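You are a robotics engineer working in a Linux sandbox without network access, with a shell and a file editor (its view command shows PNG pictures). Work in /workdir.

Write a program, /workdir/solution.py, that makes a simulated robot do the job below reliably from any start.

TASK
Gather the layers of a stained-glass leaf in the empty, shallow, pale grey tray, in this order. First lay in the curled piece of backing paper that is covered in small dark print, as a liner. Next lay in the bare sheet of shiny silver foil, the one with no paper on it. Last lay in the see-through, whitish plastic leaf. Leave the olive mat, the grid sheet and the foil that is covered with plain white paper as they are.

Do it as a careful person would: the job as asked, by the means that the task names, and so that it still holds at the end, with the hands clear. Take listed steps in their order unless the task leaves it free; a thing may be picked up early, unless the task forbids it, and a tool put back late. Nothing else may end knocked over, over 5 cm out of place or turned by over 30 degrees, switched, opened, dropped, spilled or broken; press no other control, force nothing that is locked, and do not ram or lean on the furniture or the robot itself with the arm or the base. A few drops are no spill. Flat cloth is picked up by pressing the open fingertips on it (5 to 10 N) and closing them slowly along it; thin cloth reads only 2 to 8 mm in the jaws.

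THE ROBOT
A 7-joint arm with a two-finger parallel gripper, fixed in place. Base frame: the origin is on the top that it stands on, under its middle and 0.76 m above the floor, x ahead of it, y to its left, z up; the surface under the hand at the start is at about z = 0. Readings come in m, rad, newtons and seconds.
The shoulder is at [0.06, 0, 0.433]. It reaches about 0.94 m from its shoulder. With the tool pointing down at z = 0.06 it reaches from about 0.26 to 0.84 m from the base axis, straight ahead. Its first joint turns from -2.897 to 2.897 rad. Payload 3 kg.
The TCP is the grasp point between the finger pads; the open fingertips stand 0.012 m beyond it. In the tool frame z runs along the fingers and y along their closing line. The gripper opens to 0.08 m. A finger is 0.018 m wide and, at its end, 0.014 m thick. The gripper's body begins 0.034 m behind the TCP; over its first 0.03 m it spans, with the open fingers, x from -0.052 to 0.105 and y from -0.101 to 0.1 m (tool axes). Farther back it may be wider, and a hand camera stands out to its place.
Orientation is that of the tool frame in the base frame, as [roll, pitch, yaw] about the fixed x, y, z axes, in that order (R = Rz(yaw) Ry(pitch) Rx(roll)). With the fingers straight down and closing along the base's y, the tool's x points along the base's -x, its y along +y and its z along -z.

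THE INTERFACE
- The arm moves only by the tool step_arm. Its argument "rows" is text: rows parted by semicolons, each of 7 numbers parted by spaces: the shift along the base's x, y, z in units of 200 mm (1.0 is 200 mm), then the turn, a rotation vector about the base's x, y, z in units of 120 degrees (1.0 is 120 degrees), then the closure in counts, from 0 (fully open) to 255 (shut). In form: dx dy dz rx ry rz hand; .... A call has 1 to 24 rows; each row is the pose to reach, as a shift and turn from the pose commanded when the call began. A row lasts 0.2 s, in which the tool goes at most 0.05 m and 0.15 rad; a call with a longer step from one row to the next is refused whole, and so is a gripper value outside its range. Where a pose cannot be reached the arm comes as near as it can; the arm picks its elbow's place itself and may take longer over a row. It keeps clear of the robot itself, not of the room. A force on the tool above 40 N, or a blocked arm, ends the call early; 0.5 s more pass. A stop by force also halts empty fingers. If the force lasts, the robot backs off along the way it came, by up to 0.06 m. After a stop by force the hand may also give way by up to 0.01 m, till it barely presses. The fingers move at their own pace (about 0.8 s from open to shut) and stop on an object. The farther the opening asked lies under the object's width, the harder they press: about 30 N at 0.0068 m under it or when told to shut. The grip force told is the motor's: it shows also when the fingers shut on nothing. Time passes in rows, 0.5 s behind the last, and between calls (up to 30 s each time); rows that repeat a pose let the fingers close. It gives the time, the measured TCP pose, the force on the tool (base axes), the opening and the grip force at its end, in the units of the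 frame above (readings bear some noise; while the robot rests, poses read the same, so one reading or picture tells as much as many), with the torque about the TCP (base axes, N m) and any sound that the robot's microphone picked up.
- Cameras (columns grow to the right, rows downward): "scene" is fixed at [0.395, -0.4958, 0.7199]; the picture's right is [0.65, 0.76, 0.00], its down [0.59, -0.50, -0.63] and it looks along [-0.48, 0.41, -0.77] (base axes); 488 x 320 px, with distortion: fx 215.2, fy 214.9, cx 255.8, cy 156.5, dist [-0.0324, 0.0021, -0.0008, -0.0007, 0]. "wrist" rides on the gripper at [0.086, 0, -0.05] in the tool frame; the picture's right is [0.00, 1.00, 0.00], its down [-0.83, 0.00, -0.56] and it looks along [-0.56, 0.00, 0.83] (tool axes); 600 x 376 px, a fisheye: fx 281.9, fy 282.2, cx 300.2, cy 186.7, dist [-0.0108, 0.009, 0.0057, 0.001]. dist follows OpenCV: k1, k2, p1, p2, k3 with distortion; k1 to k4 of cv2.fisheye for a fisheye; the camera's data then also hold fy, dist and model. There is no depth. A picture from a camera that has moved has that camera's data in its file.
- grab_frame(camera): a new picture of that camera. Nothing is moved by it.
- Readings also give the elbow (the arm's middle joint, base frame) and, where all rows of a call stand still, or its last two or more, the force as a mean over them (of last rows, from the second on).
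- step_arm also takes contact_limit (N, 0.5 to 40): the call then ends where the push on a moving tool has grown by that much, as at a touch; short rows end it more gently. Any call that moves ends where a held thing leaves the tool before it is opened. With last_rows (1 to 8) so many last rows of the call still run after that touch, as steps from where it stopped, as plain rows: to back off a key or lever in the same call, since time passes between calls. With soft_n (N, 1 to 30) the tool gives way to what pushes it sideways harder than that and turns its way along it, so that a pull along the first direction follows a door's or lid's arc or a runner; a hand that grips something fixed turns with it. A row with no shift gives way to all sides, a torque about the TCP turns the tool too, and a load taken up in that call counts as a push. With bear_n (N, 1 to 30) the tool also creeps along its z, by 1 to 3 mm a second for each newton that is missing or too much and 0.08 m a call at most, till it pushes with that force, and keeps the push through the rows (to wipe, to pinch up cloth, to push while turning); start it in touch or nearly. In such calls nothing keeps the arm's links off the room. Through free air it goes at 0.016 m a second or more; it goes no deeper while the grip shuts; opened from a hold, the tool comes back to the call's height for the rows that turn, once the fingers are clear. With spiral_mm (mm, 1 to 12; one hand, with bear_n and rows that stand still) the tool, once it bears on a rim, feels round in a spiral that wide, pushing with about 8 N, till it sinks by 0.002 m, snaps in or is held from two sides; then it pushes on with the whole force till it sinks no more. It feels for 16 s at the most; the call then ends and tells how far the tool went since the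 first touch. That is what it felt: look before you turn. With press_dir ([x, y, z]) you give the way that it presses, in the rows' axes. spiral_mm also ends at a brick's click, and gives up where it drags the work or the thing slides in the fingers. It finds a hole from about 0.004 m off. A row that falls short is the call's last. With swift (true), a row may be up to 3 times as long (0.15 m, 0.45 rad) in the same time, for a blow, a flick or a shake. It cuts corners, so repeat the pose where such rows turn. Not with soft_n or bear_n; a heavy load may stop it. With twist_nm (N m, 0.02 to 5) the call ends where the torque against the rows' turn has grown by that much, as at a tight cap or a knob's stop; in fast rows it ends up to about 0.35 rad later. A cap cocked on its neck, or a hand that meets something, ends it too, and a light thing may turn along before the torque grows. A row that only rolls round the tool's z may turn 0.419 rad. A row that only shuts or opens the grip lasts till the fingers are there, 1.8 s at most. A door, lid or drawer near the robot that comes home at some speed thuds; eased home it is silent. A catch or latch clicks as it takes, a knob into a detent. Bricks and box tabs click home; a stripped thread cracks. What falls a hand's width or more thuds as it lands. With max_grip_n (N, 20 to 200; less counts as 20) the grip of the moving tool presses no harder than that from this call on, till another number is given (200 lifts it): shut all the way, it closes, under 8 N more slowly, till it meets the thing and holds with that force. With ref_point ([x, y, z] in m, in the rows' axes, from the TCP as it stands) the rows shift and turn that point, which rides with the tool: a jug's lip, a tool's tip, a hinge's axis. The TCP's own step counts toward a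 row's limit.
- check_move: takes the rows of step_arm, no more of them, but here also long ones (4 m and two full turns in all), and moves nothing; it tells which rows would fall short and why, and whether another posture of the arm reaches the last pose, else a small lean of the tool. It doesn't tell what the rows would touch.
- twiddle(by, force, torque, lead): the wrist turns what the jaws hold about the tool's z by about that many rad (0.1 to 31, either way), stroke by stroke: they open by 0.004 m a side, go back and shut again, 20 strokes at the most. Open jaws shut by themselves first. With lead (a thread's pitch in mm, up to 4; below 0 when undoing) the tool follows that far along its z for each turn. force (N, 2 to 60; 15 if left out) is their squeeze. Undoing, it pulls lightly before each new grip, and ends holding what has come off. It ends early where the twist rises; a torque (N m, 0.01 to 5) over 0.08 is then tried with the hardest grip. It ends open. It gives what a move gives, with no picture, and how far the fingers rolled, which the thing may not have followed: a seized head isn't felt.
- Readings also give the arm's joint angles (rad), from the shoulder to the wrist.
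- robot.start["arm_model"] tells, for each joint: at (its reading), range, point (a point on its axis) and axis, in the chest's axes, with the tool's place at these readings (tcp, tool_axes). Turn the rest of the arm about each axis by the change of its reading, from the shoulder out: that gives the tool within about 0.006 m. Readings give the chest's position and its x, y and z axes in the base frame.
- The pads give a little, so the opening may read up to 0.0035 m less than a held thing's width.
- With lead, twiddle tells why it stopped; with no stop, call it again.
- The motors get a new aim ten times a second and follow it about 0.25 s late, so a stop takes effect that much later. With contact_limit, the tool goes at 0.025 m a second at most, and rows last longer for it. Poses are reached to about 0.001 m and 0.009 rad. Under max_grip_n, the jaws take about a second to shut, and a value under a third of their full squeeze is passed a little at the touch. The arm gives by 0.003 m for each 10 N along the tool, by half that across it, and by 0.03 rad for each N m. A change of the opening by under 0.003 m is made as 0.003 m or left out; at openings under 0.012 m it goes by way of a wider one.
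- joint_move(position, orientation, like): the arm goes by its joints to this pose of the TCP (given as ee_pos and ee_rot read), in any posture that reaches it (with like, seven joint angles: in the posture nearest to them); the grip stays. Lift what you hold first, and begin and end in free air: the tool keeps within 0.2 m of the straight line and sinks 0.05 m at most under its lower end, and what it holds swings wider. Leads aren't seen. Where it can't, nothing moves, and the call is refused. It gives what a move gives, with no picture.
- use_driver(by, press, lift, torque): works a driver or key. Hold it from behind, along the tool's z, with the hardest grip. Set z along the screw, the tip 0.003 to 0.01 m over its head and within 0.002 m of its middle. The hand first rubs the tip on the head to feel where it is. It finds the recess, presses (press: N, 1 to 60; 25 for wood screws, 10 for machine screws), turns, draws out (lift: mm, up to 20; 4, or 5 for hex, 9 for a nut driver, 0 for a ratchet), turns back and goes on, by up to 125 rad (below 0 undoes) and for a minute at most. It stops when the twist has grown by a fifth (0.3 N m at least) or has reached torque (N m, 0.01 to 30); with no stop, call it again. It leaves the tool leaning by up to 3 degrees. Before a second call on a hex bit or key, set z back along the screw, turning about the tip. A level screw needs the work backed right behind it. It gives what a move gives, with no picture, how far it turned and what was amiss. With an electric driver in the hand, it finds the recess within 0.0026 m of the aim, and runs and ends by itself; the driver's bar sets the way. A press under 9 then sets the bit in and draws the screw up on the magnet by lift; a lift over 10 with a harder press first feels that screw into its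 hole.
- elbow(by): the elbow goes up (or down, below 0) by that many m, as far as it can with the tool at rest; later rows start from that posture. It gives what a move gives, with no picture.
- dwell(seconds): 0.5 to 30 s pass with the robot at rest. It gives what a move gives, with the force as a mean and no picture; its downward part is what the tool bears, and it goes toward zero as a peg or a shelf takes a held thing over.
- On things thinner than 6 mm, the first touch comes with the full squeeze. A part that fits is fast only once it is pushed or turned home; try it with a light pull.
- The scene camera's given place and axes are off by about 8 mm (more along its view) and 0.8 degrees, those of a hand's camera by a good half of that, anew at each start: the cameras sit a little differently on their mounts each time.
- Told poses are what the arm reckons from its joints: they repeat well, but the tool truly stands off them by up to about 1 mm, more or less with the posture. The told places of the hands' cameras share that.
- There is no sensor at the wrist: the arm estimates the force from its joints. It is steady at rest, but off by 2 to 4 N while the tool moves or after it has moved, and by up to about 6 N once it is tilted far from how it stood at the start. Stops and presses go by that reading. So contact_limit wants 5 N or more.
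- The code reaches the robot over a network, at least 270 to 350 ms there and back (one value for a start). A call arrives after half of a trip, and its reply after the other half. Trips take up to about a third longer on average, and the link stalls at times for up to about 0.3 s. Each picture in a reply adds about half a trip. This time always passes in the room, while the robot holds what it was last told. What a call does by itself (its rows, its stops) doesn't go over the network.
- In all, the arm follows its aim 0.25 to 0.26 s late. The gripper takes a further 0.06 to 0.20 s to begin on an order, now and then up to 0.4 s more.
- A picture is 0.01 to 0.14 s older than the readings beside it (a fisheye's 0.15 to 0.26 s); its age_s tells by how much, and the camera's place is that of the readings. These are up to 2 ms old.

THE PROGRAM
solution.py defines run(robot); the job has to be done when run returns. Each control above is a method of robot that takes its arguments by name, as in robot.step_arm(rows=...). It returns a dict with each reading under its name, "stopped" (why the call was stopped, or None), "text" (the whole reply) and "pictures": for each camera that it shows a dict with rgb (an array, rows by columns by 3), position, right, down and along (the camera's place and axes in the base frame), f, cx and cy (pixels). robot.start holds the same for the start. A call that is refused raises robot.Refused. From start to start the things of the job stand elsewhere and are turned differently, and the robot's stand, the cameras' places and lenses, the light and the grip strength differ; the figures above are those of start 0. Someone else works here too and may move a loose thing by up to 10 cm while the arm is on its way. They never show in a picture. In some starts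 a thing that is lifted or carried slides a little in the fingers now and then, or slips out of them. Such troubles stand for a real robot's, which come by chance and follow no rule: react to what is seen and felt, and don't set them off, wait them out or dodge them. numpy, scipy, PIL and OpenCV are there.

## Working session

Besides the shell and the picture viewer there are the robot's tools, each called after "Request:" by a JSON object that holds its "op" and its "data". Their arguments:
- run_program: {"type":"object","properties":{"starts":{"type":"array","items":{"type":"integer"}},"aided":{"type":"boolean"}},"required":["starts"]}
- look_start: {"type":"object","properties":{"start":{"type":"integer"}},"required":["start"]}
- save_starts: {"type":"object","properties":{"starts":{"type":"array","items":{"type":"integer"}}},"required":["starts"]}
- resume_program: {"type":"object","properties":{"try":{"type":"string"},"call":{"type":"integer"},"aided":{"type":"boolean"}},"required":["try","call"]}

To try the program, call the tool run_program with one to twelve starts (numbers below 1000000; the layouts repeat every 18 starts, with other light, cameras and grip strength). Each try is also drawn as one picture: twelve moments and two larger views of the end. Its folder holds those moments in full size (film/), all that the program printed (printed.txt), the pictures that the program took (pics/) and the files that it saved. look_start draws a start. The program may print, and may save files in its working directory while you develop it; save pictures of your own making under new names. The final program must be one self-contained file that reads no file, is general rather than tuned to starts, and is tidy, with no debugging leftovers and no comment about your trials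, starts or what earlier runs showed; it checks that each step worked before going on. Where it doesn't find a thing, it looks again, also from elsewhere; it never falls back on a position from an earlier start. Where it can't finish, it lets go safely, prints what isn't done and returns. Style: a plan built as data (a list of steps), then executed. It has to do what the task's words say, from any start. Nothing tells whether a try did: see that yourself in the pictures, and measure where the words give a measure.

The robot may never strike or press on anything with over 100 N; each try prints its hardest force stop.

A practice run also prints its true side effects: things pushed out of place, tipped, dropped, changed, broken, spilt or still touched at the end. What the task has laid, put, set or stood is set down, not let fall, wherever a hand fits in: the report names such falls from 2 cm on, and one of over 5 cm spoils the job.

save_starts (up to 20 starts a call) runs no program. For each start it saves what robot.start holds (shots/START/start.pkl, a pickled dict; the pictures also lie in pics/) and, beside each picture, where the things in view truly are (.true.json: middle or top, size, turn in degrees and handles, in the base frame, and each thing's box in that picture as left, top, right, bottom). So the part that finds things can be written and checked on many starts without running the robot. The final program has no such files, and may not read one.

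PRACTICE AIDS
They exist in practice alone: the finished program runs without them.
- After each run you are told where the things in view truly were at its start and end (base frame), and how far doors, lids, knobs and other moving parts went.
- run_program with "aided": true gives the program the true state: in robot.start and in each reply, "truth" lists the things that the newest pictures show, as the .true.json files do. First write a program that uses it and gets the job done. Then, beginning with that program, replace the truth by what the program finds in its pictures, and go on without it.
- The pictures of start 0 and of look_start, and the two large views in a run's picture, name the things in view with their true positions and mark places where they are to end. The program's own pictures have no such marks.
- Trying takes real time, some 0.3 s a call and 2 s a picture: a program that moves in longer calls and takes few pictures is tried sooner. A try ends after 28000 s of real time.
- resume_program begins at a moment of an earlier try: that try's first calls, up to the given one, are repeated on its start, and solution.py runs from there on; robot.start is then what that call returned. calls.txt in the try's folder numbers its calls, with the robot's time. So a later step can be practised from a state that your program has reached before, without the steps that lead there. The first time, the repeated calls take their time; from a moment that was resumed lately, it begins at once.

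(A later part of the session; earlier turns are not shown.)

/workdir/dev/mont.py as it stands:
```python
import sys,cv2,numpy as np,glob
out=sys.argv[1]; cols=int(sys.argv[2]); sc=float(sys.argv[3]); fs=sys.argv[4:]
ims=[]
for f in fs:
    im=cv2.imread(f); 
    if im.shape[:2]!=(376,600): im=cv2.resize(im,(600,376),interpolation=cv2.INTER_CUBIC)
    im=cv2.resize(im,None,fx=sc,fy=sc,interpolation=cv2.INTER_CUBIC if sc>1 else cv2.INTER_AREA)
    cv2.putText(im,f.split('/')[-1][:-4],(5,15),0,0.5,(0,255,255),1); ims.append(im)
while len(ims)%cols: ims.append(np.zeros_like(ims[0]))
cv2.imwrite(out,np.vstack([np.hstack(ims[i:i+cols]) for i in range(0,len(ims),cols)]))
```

Request:
{"op": "run_program", "data": {"starts": [2,9,5,13,1,3,10], "aided": true}}

```text
start 2: the program ran to its end; ended at 280 s after 155 calls; force stops 0; side effects: none; picture: runs/018_start2/film.png
truly, at the start (base frame, m): printed backing paper middle [0.298, 0.165, 0.004], its own corners [[0.289, 0.118, 0.01], [0.357, 0.119, 0.001], [0.356, 0.213, 0.0], [0.287, 0.212, 0.01]], 77% lying open; marker tray middle [0.224, 0.564, 0.011], turned -170.0 degrees; flat foil piece middle [0.58, 0.1, 0.0], its own corners [[0.514, 0.045, 0.0], [0.653, 0.055, 0.0], [0.646, 0.155, 0.0], [0.507, 0.145, 0.0]], 100% lying open; uncolored acetate leaf middle [0.135, 0.402, 0.0], its own corners [[0.101, 0.393, 0.0], [0.145, 0.367, 0.0], [0.164, 0.41, 0.0], [0.127, 0.436, 0.0]], 100% lying open; bone folder middle [0.263, 0.39, 0.003], turned 8.0 degrees; pen pot middle [0.05, 0.585, 0.049], turned 0.0 degrees; white backing paper middle [0.191, 0.195, 0.003], its own corners [[0.13, 0.134, 0.001], [0.221, 0.18, 0.018], [0.257, 0.255, 0.007], [0.11, 0.222, 0.001]], 95% lying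 open; grid paper sheet middle [0.198, 0.2, 0.0], its own corners [[-0.018, 0.06, 0.0], [0.414, 0.06, 0.0], [0.414, 0.34, 0.0], [-0.018, 0.34, 0.0]], 100% lying open; pencil middle [-0.07, 0.4, 0.004], turned 80.0 degrees; crinkled foil piece middle [0.186, 0.184, 0.002], its own corners [[0.131, 0.123, 0.0], [0.243, 0.15, 0.004], [0.239, 0.244, 0.004], [0.115, 0.216, 0.001]], 100% lying open; glue bottle middle [-0.05, 0.6, 0.088], turned 0.0 degrees; silicone mat middle [0.233, 0.167, 0.001], its own corners [[0.184, 0.074, 0.001], [0.326, 0.118, 0.001], [0.283, 0.26, 0.001], [0.14, 0.216, 0.001]], 100% lying open; fine tip cap middle [0.397, 0.35, 0.008], turned 28.0 degrees; marker middle [0.384, 0.274, 0.008], turned 5.0 degrees; lid middle [0.39, 0.59, 0.066], turned 0.0 degrees; eraser middle [-0.12, 0.285, 0.006], turned 15.0 degrees
truly, at the end (base frame, m): printed backing paper middle [0.214, 0.546, 0.007], its own corners [[0.267, 0.524, 0.005], [0.245, 0.615, 0.004], [0.154, 0.593, 0.004], [0.174, 0.527, 0.004]], 78% lying open; marker tray middle [0.224, 0.564, 0.011], turned -170.0 degrees; flat foil piece middle [0.213, 0.585, 0.018], its own corners [[0.191, 0.531, 0.01], [0.243, 0.546, 0.017], [0.244, 0.639, 0.005], [0.165, 0.622, 0.011]], 58% lying open; uncolored acetate leaf middle [0.135, 0.402, 0.0], its own corners [[0.101, 0.393, 0.0], [0.145, 0.367, 0.0], [0.164, 0.41, 0.0], [0.127, 0.436, 0.0]], 100% lying open; lid middle [0.39, 0.59, 0.066], turned 0.0 degrees; pen pot middle [0.05, 0.585, 0.049], turned 0.0 degrees; bead jar middle [0.39, 0.59, 0.034], turned 0.0 degrees; bone folder middle [0.263, 0.39, 0.003], turned 8.0 degrees; alcohol spray bottle trigger middle [0.469, 0.59, 0.18], turned to -0.0 degrees (shut 0.0, open 20.0);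 alcohol spray bottle middle [0.5, 0.59, 0.112], turned 0.0 degrees; glue bottle middle [-0.05, 0.6, 0.088], turned 0.0 degrees; fine tip cap middle [0.419, 0.385, 0.007], turned 176.0 degrees; fine tip cap middle [0.397, 0.35, 0.008], turned 86.0 degrees; fine tip cap middle [0.437, 0.386, 0.007], turned 9.0 degrees; marker middle [0.413, 0.308, 0.008], turned 176.0 degrees; marker middle [0.384, 0.274, 0.008], turned 103.0 degrees
truly, parts that move: alcohol spray bottle trigger turns from 0 (shut) to 20 (open) degrees: -0 at the start, -0 to -0 on the way, -0 at the end; heat tool switch turns from -12 (shut) to 12 (open) degrees: -12 at the start, -12 to -12 on the way, -12 at the end
Could not see the paper lie in the tray: it does not show there
Could not carry the foil to the tray: it does not show in the hand
Could not see the foil lie in the tray: it does not show there
Not done: see the foil lie in the tray; find the plastic leaf; pick up the leaf; carry the leaf to the tray; lay the leaf in; see the leaf lie in the tray

start 9: the program ran to its end; ended at 351 s after 213 calls; force stops 0; side effects: none; picture: runs/018_start9/film.png
truly, at the start (base frame, m): printed backing paper middle [0.298, 0.165, 0.004], its own corners [[0.289, 0.118, 0.01], [0.357, 0.119, 0.001], [0.356, 0.213, 0.0], [0.287, 0.212, 0.01]], 77% lying open; marker tray middle [0.237, 0.525, 0.011], turned 166.0 degrees; flat foil piece middle [0.58, 0.1, 0.0], its own corners [[0.514, 0.045, 0.0], [0.653, 0.055, 0.0], [0.646, 0.155, 0.0], [0.507, 0.145, 0.0]], 100% lying open; uncolored acetate leaf middle [0.135, 0.402, 0.0], its own corners [[0.101, 0.393, 0.0], [0.145, 0.367, 0.0], [0.164, 0.41, 0.0], [0.127, 0.436, 0.0]], 100% lying open; brush tip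 cap middle [0.41, 0.263, 0.008], turned 176.0 degrees; marker middle [0.384, 0.274, 0.008], turned 5.0 degrees; marker middle [0.413, 0.308, 0.008], turned 176.0 degrees; brush tip cap middle [0.377, 0.229, 0.008], turned -23.0 degrees; brush tip cap middle [0.457, 0.265, 0.007], turned 9.0 degrees; marker middle [0.449, 0.31, 0.007], turned 9.0 degrees; fine tip cap middle [0.397, 0.35, 0.008], turned 28.0 degrees; marker middle [0.475, 0.261, 0.007], turned -176.0 degrees; fine tip cap middle [0.47, 0.338, 0.007], turned -176.0 degrees; brush tip cap middle [0.478, 0.216, 0.007], turned -176.0 degrees; fine tip cap middle [0.419, 0.385, 0.007], turned 176.0 degrees; fine tip cap middle [0.437, 0.386, 0.007], turned 9.0 degrees
truly, at the end (base frame, m): printed backing paper middle [0.282, 0.491, 0.007], its own corners [[0.331, 0.465, 0.005], [0.324, 0.554, 0.004], [0.231, 0.548, 0.004], [0.239, 0.479, 0.004]], 78% lying open; marker tray middle [0.263, 0.51, 0.011], turned 171.0 degrees; flat foil piece middle [0.301, 0.527, 0.02], its own corners [[0.283, 0.467, 0.024], [0.357, 0.547, 0.02], [0.319, 0.552, 0.058], [0.276, 0.521, 0.046]], 48% lying open; uncolored acetate leaf middle [0.283, 0.484, 0.022], its own corners [[0.25, 0.489, 0.014], [0.28, 0.449, 0.019], [0.31, 0.482, 0.019], [0.287, 0.518, 0.026]], 100% lying open; lid middle [0.396, 0.59, 0.066], turned 4.0 degrees; bone folder middle [0.263, 0.39, 0.003], turned 8.0 degrees; bead jar middle [0.396, 0.59, 0.034], turned 4.0 degrees; alcohol spray bottle trigger middle [0.469, 0.59, 0.18], turned to -0.0 degrees (shut 0.0, open 20.0); pen pot middle [0.05, 0.585, 0.049], turned 0.0 degrees; fine tip cap middle [0.419, 0.385, 0.007], turned 176.0 degrees; fine tip cap middle [0.397, 0.35, 0.008],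 turned 83.0 degrees; fine tip cap middle [0.437, 0.386, 0.007], turned 9.0 degrees; alcohol spray bottle middle [0.5, 0.59, 0.112], turned 0.0 degrees; marker middle [0.413, 0.308, 0.008], turned 176.0 degrees; marker middle [0.384, 0.274, 0.008], turned 92.0 degrees; marker middle [0.449, 0.31, 0.007], turned 9.0 degrees
truly, parts that move: alcohol spray bottle trigger turns from 0 (shut) to 20 (open) degrees: -0 at the start, -0 to -0 on the way, -0 at the end
Could not see the paper lie in the tray: it does not show there
Could not carry the foil to the tray: it does not show in the hand
Could not see the leaf lie in the tray: it does not show there
The paper, the foil and the leaf lie in the tray.

start 5: the program ran to its end; ended at 104 s after 62 calls; force stops 0; side effects: none; picture: runs/018_start5/film.png
truly, at the start (base frame, m): printed backing paper middle [0.298, 0.165, 0.004], its own corners [[0.289, 0.118, 0.01], [0.357, 0.119, 0.001], [0.356, 0.213, 0.0], [0.287, 0.212, 0.01]], 77% lying open; marker tray middle [0.219, 0.528, 0.011], turned 170.0 degrees; flat foil piece middle [0.58, 0.1, 0.0], its own corners [[0.514, 0.045, 0.0], [0.653, 0.055, 0.0], [0.646, 0.155, 0.0], [0.507, 0.145, 0.0]], 100% lying open; uncolored acetate leaf middle [0.135, 0.402, 0.0], its own corners [[0.101, 0.393, 0.0], [0.145, 0.367, 0.0], [0.164, 0.41, 0.0], [0.127, 0.436, 0.0]], 100% lying open; glue bottle middle [-0.05, 0.6, 0.088], turned 0.0 degrees; pen pot middle [0.05, 0.585, 0.049], turned 0.0 degrees; glue stick middle [-0.12, 0.61, 0.049], turned 0.0 degrees; pencil middle [-0.07, 0.4, 0.004], turned 80.0 degrees; bone folder middle [0.263, 0.39, 0.003], turned 8.0 degrees; tape dispenser middle [-0.27, 0.595, 0.036], turned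 0.0 degrees; eraser middle [-0.12, 0.285, 0.006], turned 15.0 degrees; embossing folder cover middle [-0.3, 0.422, 0.049], turned to -0.0 degrees (shut 0.0, open 99.0); press bed middle [-0.3, 0.425, 0.04], slid to 0.0 (shut 0.0, open 0.23); lid middle [0.39, 0.59, 0.066], turned 0.0 degrees; bead jar middle [0.39, 0.59, 0.034], turned 0.0 degrees; thread spool middle [0.032, 0.602, 0.672], turned 10.0 degrees
truly, at the end (base frame, m): printed backing paper middle [0.291, 0.25, 0.007], its own corners [[0.272, 0.198, 0.01], [0.359, 0.217, 0.001], [0.339, 0.309, 0.001], [0.273, 0.29, 0.002]], 76% lying open; marker tray middle [0.219, 0.528, 0.011], turned 170.0 degrees; flat foil piece middle [0.58, 0.1, 0.0], its own corners [[0.514, 0.045, 0.0], [0.653, 0.055, 0.0], [0.646, 0.155, 0.0], [0.507, 0.145, 0.0]], 100% lying open; uncolored acetate leaf middle [0.135, 0.402, 0.0], its own corners [[0.101, 0.393, 0.0], [0.145, 0.367, 0.0], [0.164, 0.41, 0.0], [0.127, 0.436, 0.0]], 100% lying open; marker middle [0.385, 0.274, 0.008], turned 3.0 degrees; brush tip cap middle [0.41, 0.263, 0.008], turned 176.0 degrees; marker middle [0.413, 0.308, 0.008], turned 176.0 degrees; brush tip cap middle [0.378, 0.229, 0.008], turned -39.0 degrees; fine tip cap middle [0.397, 0.35, 0.008], turned 36.0 degrees; marker middle [0.449, 0.31, 0.007], turned 9.0 degrees; brush tip cap middle [0.457, 0.265, 0.007], turned 9.0 degrees; fine tip cap middle [0.419, 0.385, 0.007], turned 176.0 degrees; marker middle [0.475, 0.261, 0.007], turned -176.0 degrees; fine tip cap middle [0.437, 0.386, 0.007], turned 9.0 degrees; fine tip cap middle [0.47, 0.338, 0.007], turned -176.0 degrees; bone folder middle [0.263, 0.39, 0.003], turned 8.0 degrees
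truly, parts that move: embossing folder cover turns from 0 (shut) to 99 (open) degrees: -0 at the start, -0 to -0 on the way, -0 at the end; press bed slides from 0 (shut) to 230 (open) mm: 0 at the start, 0 to 0 on the way, 0 at the end; alcohol spray bottle trigger turns from 0 (shut) to 20 (open) degrees: -0 at the start, -0 to -0 on the way, -0 at the end
Could not see the paper lie in the tray: it does not show there
Could not pick up the paper: stopped in row 9: the force on the tool changed by as much as was asked; the commanded pose now lies on the row's line, as far along as the tool got
Not done: pick up the paper; carry the paper to the tray; lay the paper in; see the paper lie in the tray; find the bare foil; pick up the foil; carry the foil to the tray; lay the foil in; smooth the foil out; see the foil lie in the tray; find the plastic leaf; pick up the leaf; carry the leaf to the tray; lay the leaf in; see the leaf lie in the tray

start 13: the program ran to its end; ended at 119 s after 66 calls; force stops 1, the hardest at 40 N; side effects: none; picture: runs/018_start13/film.png
truly, at the start (base frame, m): printed backing paper middle [0.298, 0.115, 0.004], its own corners [[0.289, 0.068, 0.01], [0.357, 0.069, 0.001], [0.356, 0.163, 0.0], [0.287, 0.162, 0.01]], 77% lying open; marker tray middle [0.215, 0.506, 0.011], turned 80.0 degrees; flat foil piece middle [0.58, 0.05, 0.0], its own corners [[0.514, -0.005, 0.0], [0.653, 0.005, 0.0], [0.646, 0.105, 0.0], [0.507, 0.095, 0.0]], 100% lying open; uncolored acetate leaf middle [0.135, 0.352, 0.0], its own corners [[0.101, 0.343, 0.0], [0.145, 0.317, 0.0], [0.164, 0.36, 0.0], [0.127, 0.386, 0.0]], 100% lying open; alcohol spray bottle trigger middle [0.469, 0.54, 0.18], turned to -0.0 degrees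 (shut 0.0, open 20.0); fine tip cap middle [0.419, 0.335, 0.007], turned 176.0 degrees; fine tip cap middle [0.397, 0.3, 0.008], turned 28.0 degrees; fine tip cap middle [0.437, 0.336, 0.007], turned 9.0 degrees; lid middle [0.39, 0.54, 0.066], turned 0.0 degrees; marker middle [0.413, 0.258, 0.008], turned 176.0 degrees; marker middle [0.449, 0.26, 0.007], turned 9.0 degrees; fine tip cap middle [0.47, 0.288, 0.007], turned -176.0 degrees; bone folder middle [0.263, 0.34, 0.003], turned 8.0 degrees; marker middle [0.384, 0.224, 0.008], turned 5.0 degrees; alcohol spray bottle middle [0.5, 0.54, 0.112], turned 0.0 degrees; bead jar middle [0.39, 0.54, 0.034], turned 0.0 degrees
truly, at the end (base frame, m): printed backing paper middle [0.288, 0.224, 0.006], its own corners [[0.267, 0.173, 0.01], [0.355, 0.187, 0.001], [0.339, 0.28, 0.001], [0.272, 0.265, 0.001]], 77% lying open; marker tray middle [0.215, 0.506, 0.011], turned 80.0 degrees; flat foil piece middle [0.58, 0.05, 0.0], its own corners [[0.514, -0.005, 0.0], [0.653, 0.005, 0.0], [0.646, 0.105, 0.0], [0.507, 0.095, 0.0]], 100% lying open; uncolored acetate leaf middle [0.135, 0.352, 0.0], its own corners [[0.101, 0.343, 0.0], [0.145, 0.317, 0.0], [0.164, 0.36, 0.0], [0.127, 0.386, 0.0]], 100% lying open; marker middle [0.386, 0.223, 0.008], turned 32.0 degrees; fine tip cap middle [0.399, 0.299, 0.008], turned 67.0 degrees; marker middle [0.413, 0.258, 0.008], turned 176.0 degrees; brush tip cap middle [0.41, 0.213, 0.008], turned 176.0 degrees; brush tip cap middle [0.379, 0.178, 0.008], turned -77.0 degrees; marker middle [0.449, 0.26, 0.007], turned 9.0 degrees; fine tip cap middle [0.419, 0.335, 0.007], turned 176.0 degrees; fine tip cap middle [0.437, 0.336, 0.007], turned 9.0 degrees; brush tip cap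 middle [0.457, 0.215, 0.007], turned 9.0 degrees; fine tip cap middle [0.47, 0.288, 0.007], turned -176.0 degrees; bone folder middle [0.263, 0.34, 0.003], turned 8.0 degrees; marker middle [0.475, 0.211, 0.007], turned -176.0 degrees
truly, parts that move: alcohol spray bottle trigger turns from 0 (shut) to 20 (open) degrees: -0 at the start, -0 to -0 on the way, -0 at the end
Could not see the paper lie in the tray: it does not show there
Could not pick up the paper: stopped in row 9: the force on the tool passed its limit at 40 N (the readings are from after the stop); the commanded pose is now the measured one
Not done: pick up the paper; carry the paper to the tray; lay the paper in; see the paper lie in the tray; find the bare foil; pick up the foil; carry the foil to the tray; lay the foil in; smooth the foil out; see the foil lie in the tray; find the plastic leaf; pick up the leaf; carry the leaf to the tray; lay the leaf in; see the leaf lie in the tray

start 1: the program ran to its end; ended at 142 s after 76 calls; force stops 0; side effects: none; picture: runs/018_start1/film.png
truly, at the start (base frame, m): printed backing paper middle [0.298, 0.115, 0.004], its own corners [[0.289, 0.068, 0.01], [0.357, 0.069, 0.001], [0.356, 0.163, 0.0], [0.287, 0.162, 0.01]], 77% lying open; marker tray middle [0.2, 0.505, 0.011], turned 94.0 degrees; flat foil piece middle [0.58, 0.05, 0.0], its own corners [[0.514, -0.005, 0.0], [0.653, 0.005, 0.0], [0.646, 0.105, 0.0], [0.507, 0.095, 0.0]], 100% lying open; uncolored acetate leaf middle [0.135, 0.352, 0.0], its own corners [[0.101, 0.343, 0.0], [0.145, 0.317, 0.0], [0.164, 0.36, 0.0], [0.127, 0.386, 0.0]], 100% lying open; glue bottle middle [-0.05, 0.55, 0.088], turned 0.0 degrees; glue stick middle [-0.12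, 0.56, 0.049], turned 0.0 degrees; pen pot middle [0.05, 0.535, 0.049], turned 0.0 degrees; pencil middle [-0.07, 0.35, 0.004], turned 80.0 degrees; tape dispenser middle [-0.27, 0.545, 0.036], turned 0.0 degrees; embossing folder cover middle [-0.3, 0.372, 0.049], turned to -0.0 degrees (shut 0.0, open 99.0); press bed middle [-0.3, 0.375, 0.04], slid to 0.0 (shut 0.0, open 0.23); eraser middle [-0.12, 0.235, 0.006], turned 15.0 degrees; embossing press middle [-0.415, 0.375, 0.059], turned 0.0 degrees; press crank middle [-0.415, 0.249, 0.103], turned to 0.0 degrees (shut 0.0, open 360.0)
truly, at the end (base frame, m): printed backing paper middle [0.262, 0.327, 0.007], its own corners [[0.27, 0.273, 0.001], [0.338, 0.332, 0.006], [0.275, 0.402, 0.004], [0.226, 0.353, 0.007]], 78% lying open; marker tray middle [0.2, 0.505, 0.011], turned 94.0 degrees; flat foil piece middle [0.58, 0.05, 0.0], its own corners [[0.514, -0.005, 0.0], [0.653, 0.005, 0.0], [0.646, 0.105, 0.0], [0.507, 0.095, 0.0]], 100% lying open; uncolored acetate leaf middle [0.135, 0.352, 0.0], its own corners [[0.101, 0.343, 0.0], [0.145, 0.317, 0.0], [0.164, 0.36, 0.0], [0.127, 0.386, 0.0]], 100% lying open; bone folder middle [0.263, 0.34, 0.003], turned 8.0 degrees; fine tip cap middle [0.397, 0.3, 0.008], turned 78.0 degrees; lid middle [0.39, 0.54, 0.066], turned 0.0 degrees; fine tip cap middle [0.419, 0.335, 0.007], turned 176.0 degrees; bead jar middle [0.39, 0.54, 0.034], turned 0.0 degrees; fine tip cap middle [0.437, 0.336, 0.007], turned 9.0 degrees; marker middle [0.413, 0.258, 0.008], turned 176.0 degrees; marker middle [0.384, 0.224, 0.008], turned 71.0 degrees; marker middle [0.449, 0.26, 0.007], turned 9.0 degrees; alcohol spray bottle trigger middle [0.469, 0.54, 0.18], turned to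 -0.0 degrees (shut 0.0, open 20.0); brush tip cap middle [0.41, 0.213, 0.008], turned 176.0 degrees; brush tip cap middle [0.377, 0.179, 0.008], turned -94.0 degrees
truly, parts that move: embossing folder cover turns from 0 (shut) to 99 (open) degrees: -0 at the start, -0 to -0 on the way, -0 at the end; press bed slides from 0 (shut) to 230 (open) mm: 0 at the start, 0 to 0 on the way, 0 at the end; press crank turns from 0 (shut) to 360 (open) degrees: 0 at the start, 0 to 0 on the way, 0 at the end; alcohol spray bottle trigger turns from 0 (shut) to 20 (open) degrees: -0 at the start, -0 to -0 on the way, -0 at the end
Could not see the paper lie in the tray: it does not show there
Could not pick up the paper: stopped in row 8: the force on the tool changed by as much as was asked; the commanded pose now lies on the row's line, as far along as the tool got
Not done: pick up the paper; carry the paper to the tray; lay the paper in; see the paper lie in the tray; find the bare foil; pick up the foil; carry the foil to the tray; lay the foil in; smooth the foil out; see the foil lie in the tray; find the plastic leaf; pick up the leaf; carry the leaf to the tray; lay the leaf in; see the leaf lie in the tray

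start 3: the program ran to its end; ended at 133 s after 77 calls; force stops 0; side effects: marker tray is still touched; picture: runs/018_start3/film.png
truly, at the start (base frame, m): printed backing paper middle [0.298, 0.165, 0.004], its own corners [[0.289, 0.118, 0.01], [0.357, 0.119, 0.001], [0.356, 0.213, 0.0], [0.287, 0.212, 0.01]], 77% lying open; marker tray middle [0.207, 0.527, 0.011], turned -175.0 degrees; flat foil piece middle [0.58, 0.1, 0.0], its own corners [[0.514, 0.045, 0.0], [0.653, 0.055, 0.0], [0.646, 0.155, 0.0], [0.507, 0.145, 0.0]], 100% lying open; uncolored acetate leaf middle [0.135, 0.402, 0.0], its own corners [[0.101, 0.393, 0.0], [0.145, 0.367, 0.0], [0.164, 0.41, 0.0], [0.127, 0.436, 0.0]], 100% lying open; pen pot middle [0.05, 0.585, 0.049], turned 0.0 degrees; glue bottle middle [-0.05, 0.6, 0.088], turned 0.0 degrees; bone folder middle [0.263, 0.39, 0.003], turned 8.0 degrees; lid middle [0.39, 0.59, 0.066], turned 0.0 degrees; bead jar middle [0.39, 0.59, 0.034], turned 0.0 degrees; alcohol spray bottle trigger middle [0.469, 0.59, 0.18], turned to -0.0 degrees (shut 0.0, open 20.0); glue stick middle [-0.12, 0.61, 0.049], turned 0.0 degrees; pencil middle [-0.07, 0.4, 0.004], turned 80.0 degrees; fine tip cap middle [0.419, 0.385, 0.007], turned 176.0 degrees; fine tip cap middle [0.397, 0.35, 0.008], turned 28.0 degrees; fine tip cap middle [0.437, 0.386, 0.007], turned 9.0 degrees; alcohol spray bottle middle [0.5, 0.59, 0.112], turned 0.0 degrees
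truly, at the end (base frame, m): printed backing paper middle [0.261, 0.357, 0.007], its own corners [[0.274, 0.303, 0.001], [0.336, 0.368, 0.004], [0.267, 0.433, 0.006], [0.223, 0.38, 0.006]], 78% lying open; marker tray middle [0.243, 0.538, 0.011], turned 162.0 degrees; flat foil piece middle [0.58, 0.1, 0.0], its own corners [[0.514, 0.045, 0.0], [0.653, 0.055, 0.0], [0.646, 0.155, 0.0], [0.507, 0.145, 0.0]], 100% lying open; uncolored acetate leaf middle [0.134, 0.402, 0.0], its own corners [[0.101, 0.393, 0.0], [0.144, 0.367, 0.0], [0.164, 0.409, 0.0], [0.126, 0.436, 0.0]], 100% lying open; bone folder middle [0.263, 0.39, 0.003], turned 8.0 degrees; fine tip cap middle [0.397, 0.35, 0.008], turned 78.0 degrees; fine tip cap middle [0.437, 0.386, 0.007], turned 9.0 degrees; marker middle [0.413, 0.308, 0.008], turned 176.0 degrees; marker middle [0.384, 0.274, 0.008], turned 62.0 degrees; bead jar middle [0.39, 0.59, 0.034], turned 0.0 degrees; lid middle [0.39, 0.59, 0.066], turned 0.0 degrees; marker middle [0.449, 0.31, 0.007], turned 9.0 degrees; fine tip cap middle [0.47, 0.338, 0.007], turned -176.0 degrees; brush tip cap middle [0.41, 0.263, 0.008], turned 176.0 degrees; brush tip cap middle [0.377, 0.229, 0.008], turned -95.0 degrees; brush tip cap middle [0.457, 0.265, 0.007], turned 9.0 degrees
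truly, parts that move: alcohol spray bottle trigger turns from 0 (shut) to 20 (open) degrees: -0 at the start, -0 to -0 on the way, -0 at the end
Could not see the paper lie in the tray: it does not show there
Could not pick up the paper: it did not come along
Not done: pick up the paper; carry the paper to the tray; lay the paper in; see the paper lie in the tray; find the bare foil; pick up the foil; carry the foil to the tray; lay the foil in; smooth the foil out; see the foil lie in the tray; find the plastic leaf; pick up the leaf; carry the leaf to the tray; lay the leaf in; see the leaf lie in the tray

start 10: the program ran to its end; ended at 145 s after 81 calls; force stops 0; side effects: none; picture: runs/018_start10/film.png
truly, at the start (base frame, m): printed backing paper middle [0.298, 0.165, 0.004], its own corners [[0.289, 0.118, 0.01], [0.357, 0.119, 0.001], [0.356, 0.213, 0.0], [0.287, 0.212, 0.01]], 77% lying open; marker tray middle [0.243, 0.528, 0.011], turned -88.0 degrees; flat foil piece middle [0.58, 0.1, 0.0], its own corners [[0.514, 0.045, 0.0], [0.653, 0.055, 0.0], [0.646, 0.155, 0.0], [0.507, 0.145, 0.0]], 100% lying open; uncolored acetate leaf middle [0.135, 0.402, 0.0], its own corners [[0.101, 0.393, 0.0], [0.145, 0.367, 0.0], [0.164, 0.41, 0.0], [0.127, 0.436, 0.0]], 100% lying open; sponge middle [0.575, 0.435, 0.016]; fine tip cap middle [0.47, 0.338, 0.007], turned -176.0 degrees; card with a powdered leaf middle [0.585, 0.275, 0.0], its own corners [[0.635, 0.199, 0.0], [0.64, 0.347, 0.0], [0.535, 0.351, 0.0], [0.53, 0.203, 0.0]], 100% lying open; marker middle [0.449, 0.31, 0.007], turned 9.0 degrees; marker middle [0.475, 0.261, 0.007], turned -176.0 degrees; fine tip cap middle [0.437, 0.386, 0.007], turned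 9.0 degrees; alcohol spray bottle trigger middle [0.469, 0.59, 0.18], turned to -0.0 degrees (shut 0.0, open 20.0); brush tip cap middle [0.457, 0.265, 0.007], turned 9.0 degrees; heat tool switch middle [0.758, 0.329, 0.047], turned to -12.0 degrees (shut -12.0, open 12.0); fine tip cap middle [0.419, 0.385, 0.007], turned 176.0 degrees; marker middle [0.413, 0.308, 0.008], turned 176.0 degrees; brush tip cap middle [0.478, 0.216, 0.007], turned -176.0 degrees
truly, at the end (base frame, m): printed backing paper middle [0.278, 0.496, 0.007], its own corners [[0.326, 0.468, 0.005], [0.322, 0.559, 0.004], [0.228, 0.553, 0.004], [0.236, 0.484, 0.004]], 77% lying open; marker tray middle [0.239, 0.545, 0.011], turned -87.0 degrees; flat foil piece middle [0.58, 0.1, 0.0], its own corners [[0.514, 0.045, 0.0], [0.653, 0.055, 0.0], [0.646, 0.155, 0.0], [0.507, 0.145, 0.0]], 100% lying open; uncolored acetate leaf middle [0.135, 0.402, 0.0], its own corners [[0.101, 0.393, 0.0], [0.145, 0.367, 0.0], [0.164, 0.41, 0.0], [0.127, 0.436, 0.0]], 100% lying open; bone folder middle [0.263, 0.39, 0.003], turned 8.0 degrees; lid middle [0.39, 0.59, 0.066], turned 0.0 degrees; fine tip cap middle [0.419, 0.385, 0.007], turned 176.0 degrees; fine tip cap middle [0.397, 0.35, 0.008], turned 167.0 degrees; fine tip cap middle [0.437, 0.386, 0.007], turned 9.0 degrees; bead jar middle [0.39, 0.59, 0.034], turned 0.0 degrees; marker middle [0.413, 0.308, 0.008], turned 176.0 degrees; marker middle [0.384, 0.274, 0.008], turned -122.0 degrees; marker middle [0.449, 0.31, 0.007], turned 9.0 degrees; fine tip cap middle [0.47, 0.338, 0.007], turned -176.0 degrees; alcohol spray bottle trigger middle [0.469, 0.59, 0.18], turned to -0.0 degrees (shut 0.0, open 20.0); brush tip cap middle [0.41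, 0.263, 0.008], turned 176.0 degrees
truly, parts that move: alcohol spray bottle trigger turns from 0 (shut) to 20 (open) degrees: -0 at the start, -0 to -0 on the way, -0 at the end; heat tool switch turns from -12 (shut) to 12 (open) degrees: -12 at the start, -12 to -12 on the way, -12 at the end
Could not see the paper lie in the tray: it does not show there
Could not pick up the paper: it did not come along
Not done: pick up the paper; carry the paper to the tray; lay the paper in; see the paper lie in the tray; find the bare foil; pick up the foil; carry the foil to the tray; lay the foil in; smooth the foil out; see the foil lie in the tray; find the plastic leaf; pick up the leaf; carry the leaf to the tray; lay the leaf in; see the leaf lie in the tray
```

```bash
cd /workdir; ls runs/018_start2/*.png | xargs -n1 basename | tr '\n' ' '; python dev/mont.py /tmp/m.png 3 0.9 runs/018_start2/x0[89]*.png runs/018_start10/x09*.png runs/018_start2/x*_carry_foil.png runs/018_start2/x*_see_foil.png | head; grep -h -A3 DROPPED runs/018_start{2,9}/log.txt | cut -c1-200; grep -h "find_foil " runs/018_start{2,9}/log.txt | cut -c1-100
```

```text
film.png x01_look_tray.png x02_look_tray.png x03_look_tray.png x04_look_tray.png x05_find_paper.png x06_find_paper.png x07_pick_paper.png x08_carry_paper.png x09_carry_paper.png x10_see_paper.png x11_find_paper.png x12_find_paper.png x13_pick_paper.png x14_carry_paper.png x15_see_paper.png x16_find_foil.png x17_find_foil.png x18_pick_foil.png x19_carry_foil.png x20_carry_foil.png x21_carry_foil.png x22_carry_foil.png x23_find_foil.png x24_find_foil.png x25_find_foil.png x26_pick_foil.png x27_carry_foil.png x28_see_foil.png DROPPED 0.02 0.0066
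  #33 pic x08_carry_paper p[294, 143, 105] w6.6
print c[308,151,4] top18 o0.78 [[271,110,2],[360,97,1],[374,190,1],[305,196,2]]
  #37 pic x09_carry_paper p[263, 521, 105] w6.6
--
DROPPED 0.02 0.0
  #97 pic x19_carry_foil p[572, 109, 100] w0.0
flat  c[621,108,7] top24 o0.74 [[580,51,0],[659,76,0],[656,164,3],[565,147,9]]
  #101 pic x20_carry_foil p[214, 584, 100] w0.0
--
DROPPED 0.02 0.0053
  #33 pic x08_carry_paper p[294, 143, 105] w5.3
print c[311,159,4] top18 o0.78 [[274,118,2],[362,102,1],[379,195,1],[310,203,1]]
  #37 pic x09_carry_paper p[257, 472, 105] w5.3
--
DROPPED 0.02 0.0
  #97 pic x19_carry_foil p[575, 109, 100] w0.0
flat  c[572,116,6] top25 o0.86 [[529,61,3],[627,71,4],[623,169,1],[515,156,11]]
  #101 pic x20_carry_foil p[241, 550, 100] w0.0
--
DROPPED 0.02 0.0276
  #168 t292 p[154.7,408.5,64.7] y104 r-0.1 F[-2.0,-0.7,-1.9] w27.6 g0.1   aceta c[136,407,6] top10 o1.0 [[103,402,0],[144,373,6],[163,413,0],[131,442,6]]
  #169 pic x31_carry_leaf p[155, 408, 65] w27.6
aceta c[136,407,6] top10 o1.0 [[103,402,0],[144,373,6],[163,413,0],[131,442,6]]
    find_foil [507, 527] a87 r0.38 | flat  c[580,100,0] top0 o1.0 [[514,45,0],[653,55,0],[646,155,0]
    find_foil [303, 185] a91 r0.61 | flat  c[580,100,0] top0 o1.0 [[514,45,0],[653,55,0],[646,155,0]
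    find_foil [579, 99] a4 r1.08 | flat  c[580,100,0] top0 o1.0 [[514,45,0],[653,55,0],[646,155,0],[
    find_foil [579, 99] a4 r2.41 | flat  c[580,100,0] top0 o1.0 [[514,45,0],[653,55,0],[646,155,0],[
  #79 pic x16_find_foil p[580, 89, 170] w79.9
    find_foil [579, 99] a4 r1.88 | flat  c[580,100,0] top0 o1.0 [[514,45,0],[653,55,0],[646,155,0],[
  #82 pic x17_find_foil p[580, 89, 170] w79.9
    find_foil [579, 99] a4 r2.01 | flat  c[580,100,0] top0 o1.0 [[514,45,0],[653,55,0],[646,155,0],[
    find_foil [496, 245] a178 r0.00 | flat  c[580,100,81] top111 o0.71 [[542,48,75],[621,53,61],[613
    find_foil [457, -200] a-2 r0.00 | flat  c[621,108,7] top24 o0.74 [[580,51,0],[659,76,0],[656,164
  #119 pic x23_find_foil p[579, 89, 170] w79.9
    find_foil [707, 193] a89 r0.00 | flat  c[621,108,7] top24 o0.74 [[580,51,0],[659,76,0],[656,164,
    find_foil [507, 527] a87 r0.38 | flat  c[621,108,7] top24 o0.74 [[580,51,0],[659,76,0],[656,164,
    find_foil [303, 185] a91 r0.61 | flat  c[621,108,7] top24 o0.74 [[580,51,0],[659,76,0],[656,164,
    find_foil [579, 99] a4 r1.08 | flat  c[621,108,7] top24 o0.74 [[580,51,0],[659,76,0],[656,164,3]
    find_foil [579, 99] a4 r2.41 | flat  c[621,108,7] top24 o0.74 [[580,51,0],[659,76,0],[656,164,3]
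  #123 pic x24_find_foil p[572, 92, 170] w79.9
    find_foil [610, 107] a10 r1.35 | flat  c[621,108,7] top24 o0.74 [[580,51,0],[659,76,0],[656,164,
  #126 pic x25_find_foil p[602, 99, 170] w79.9
    find_foil [614, 107] a10 r1.33 | flat  c[621,108,7] top24 o0.74 [[580,51,0],[659,76,0],[656,164,
    find_foil [719, 127] a90 r0.17 | flat  c[615,108,98] top131 o0.37 [[606,55,85],[636,68,93],[621,
    find_foil [126, 333] a92 r0.00 | flat  c[580,100,0] top0 o1.0 [[514,45,0],[653,55,0],[646,155,0]
    find_foil [304, 187] a91 r0.63 | flat  c[580,100,0] top0 o1.0 [[514,45,0],[653,55,0],[646,155,0]
    find_foil [580, 100] a4 r1.44 | flat  c[580,100,0] top0 o1.0 [[514,45,0],[653,55,0],[646,155,0],
    find_foil [581, 101] a4 r2.29 | flat  c[580,100,0] top0 o1.0 [[514,45,0],[653,55,0],[646,155,0],
  #79 pic x16_find_foil p[582, 90, 170] w80.0
    find_foil [580, 100] a4 r2.16 | flat  c[580,100,0] top0 o1.0 [[514,45,0],[653,55,0],[646,155,0],
  #82 pic x17_find_foil p[581, 90, 170] w80.0
    find_foil [581, 101] a4 r2.18 | flat  c[580,100,0] top0 o1.0 [[514,45,0],[653,55,0],[646,155,0],
    find_foil [534, 232] a1 r0.00 | flat  c[582,100,80] top110 o0.63 [[546,49,71],[624,54,63],[614,1
    find_foil [464, -191] a3 r0.00 | flat  c[572,116,6] top25 o0.86 [[529,61,3],[627,71,4],[623,169,
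  #119 pic x23_find_foil p[581, 91, 169] w79.6
    find_foil [571, 138] a96 r1.73 | flat  c[572,116,6] top25 o0.86 [[529,61,3],[627,71,4],[623,169,
  #122 pic x24_find_foil p[572, 128, 170] w79.6
    find_foil [569, 136] a98 r1.68 | flat  c[572,116,6] top25 o0.86 [[529,61,3],[627,71,4],[623,169,
    find_foil [719, 81] a91 r0.00 | flat  c[568,129,102] top137 o0.47 [[521,108,123],[615,91,107],[5
```

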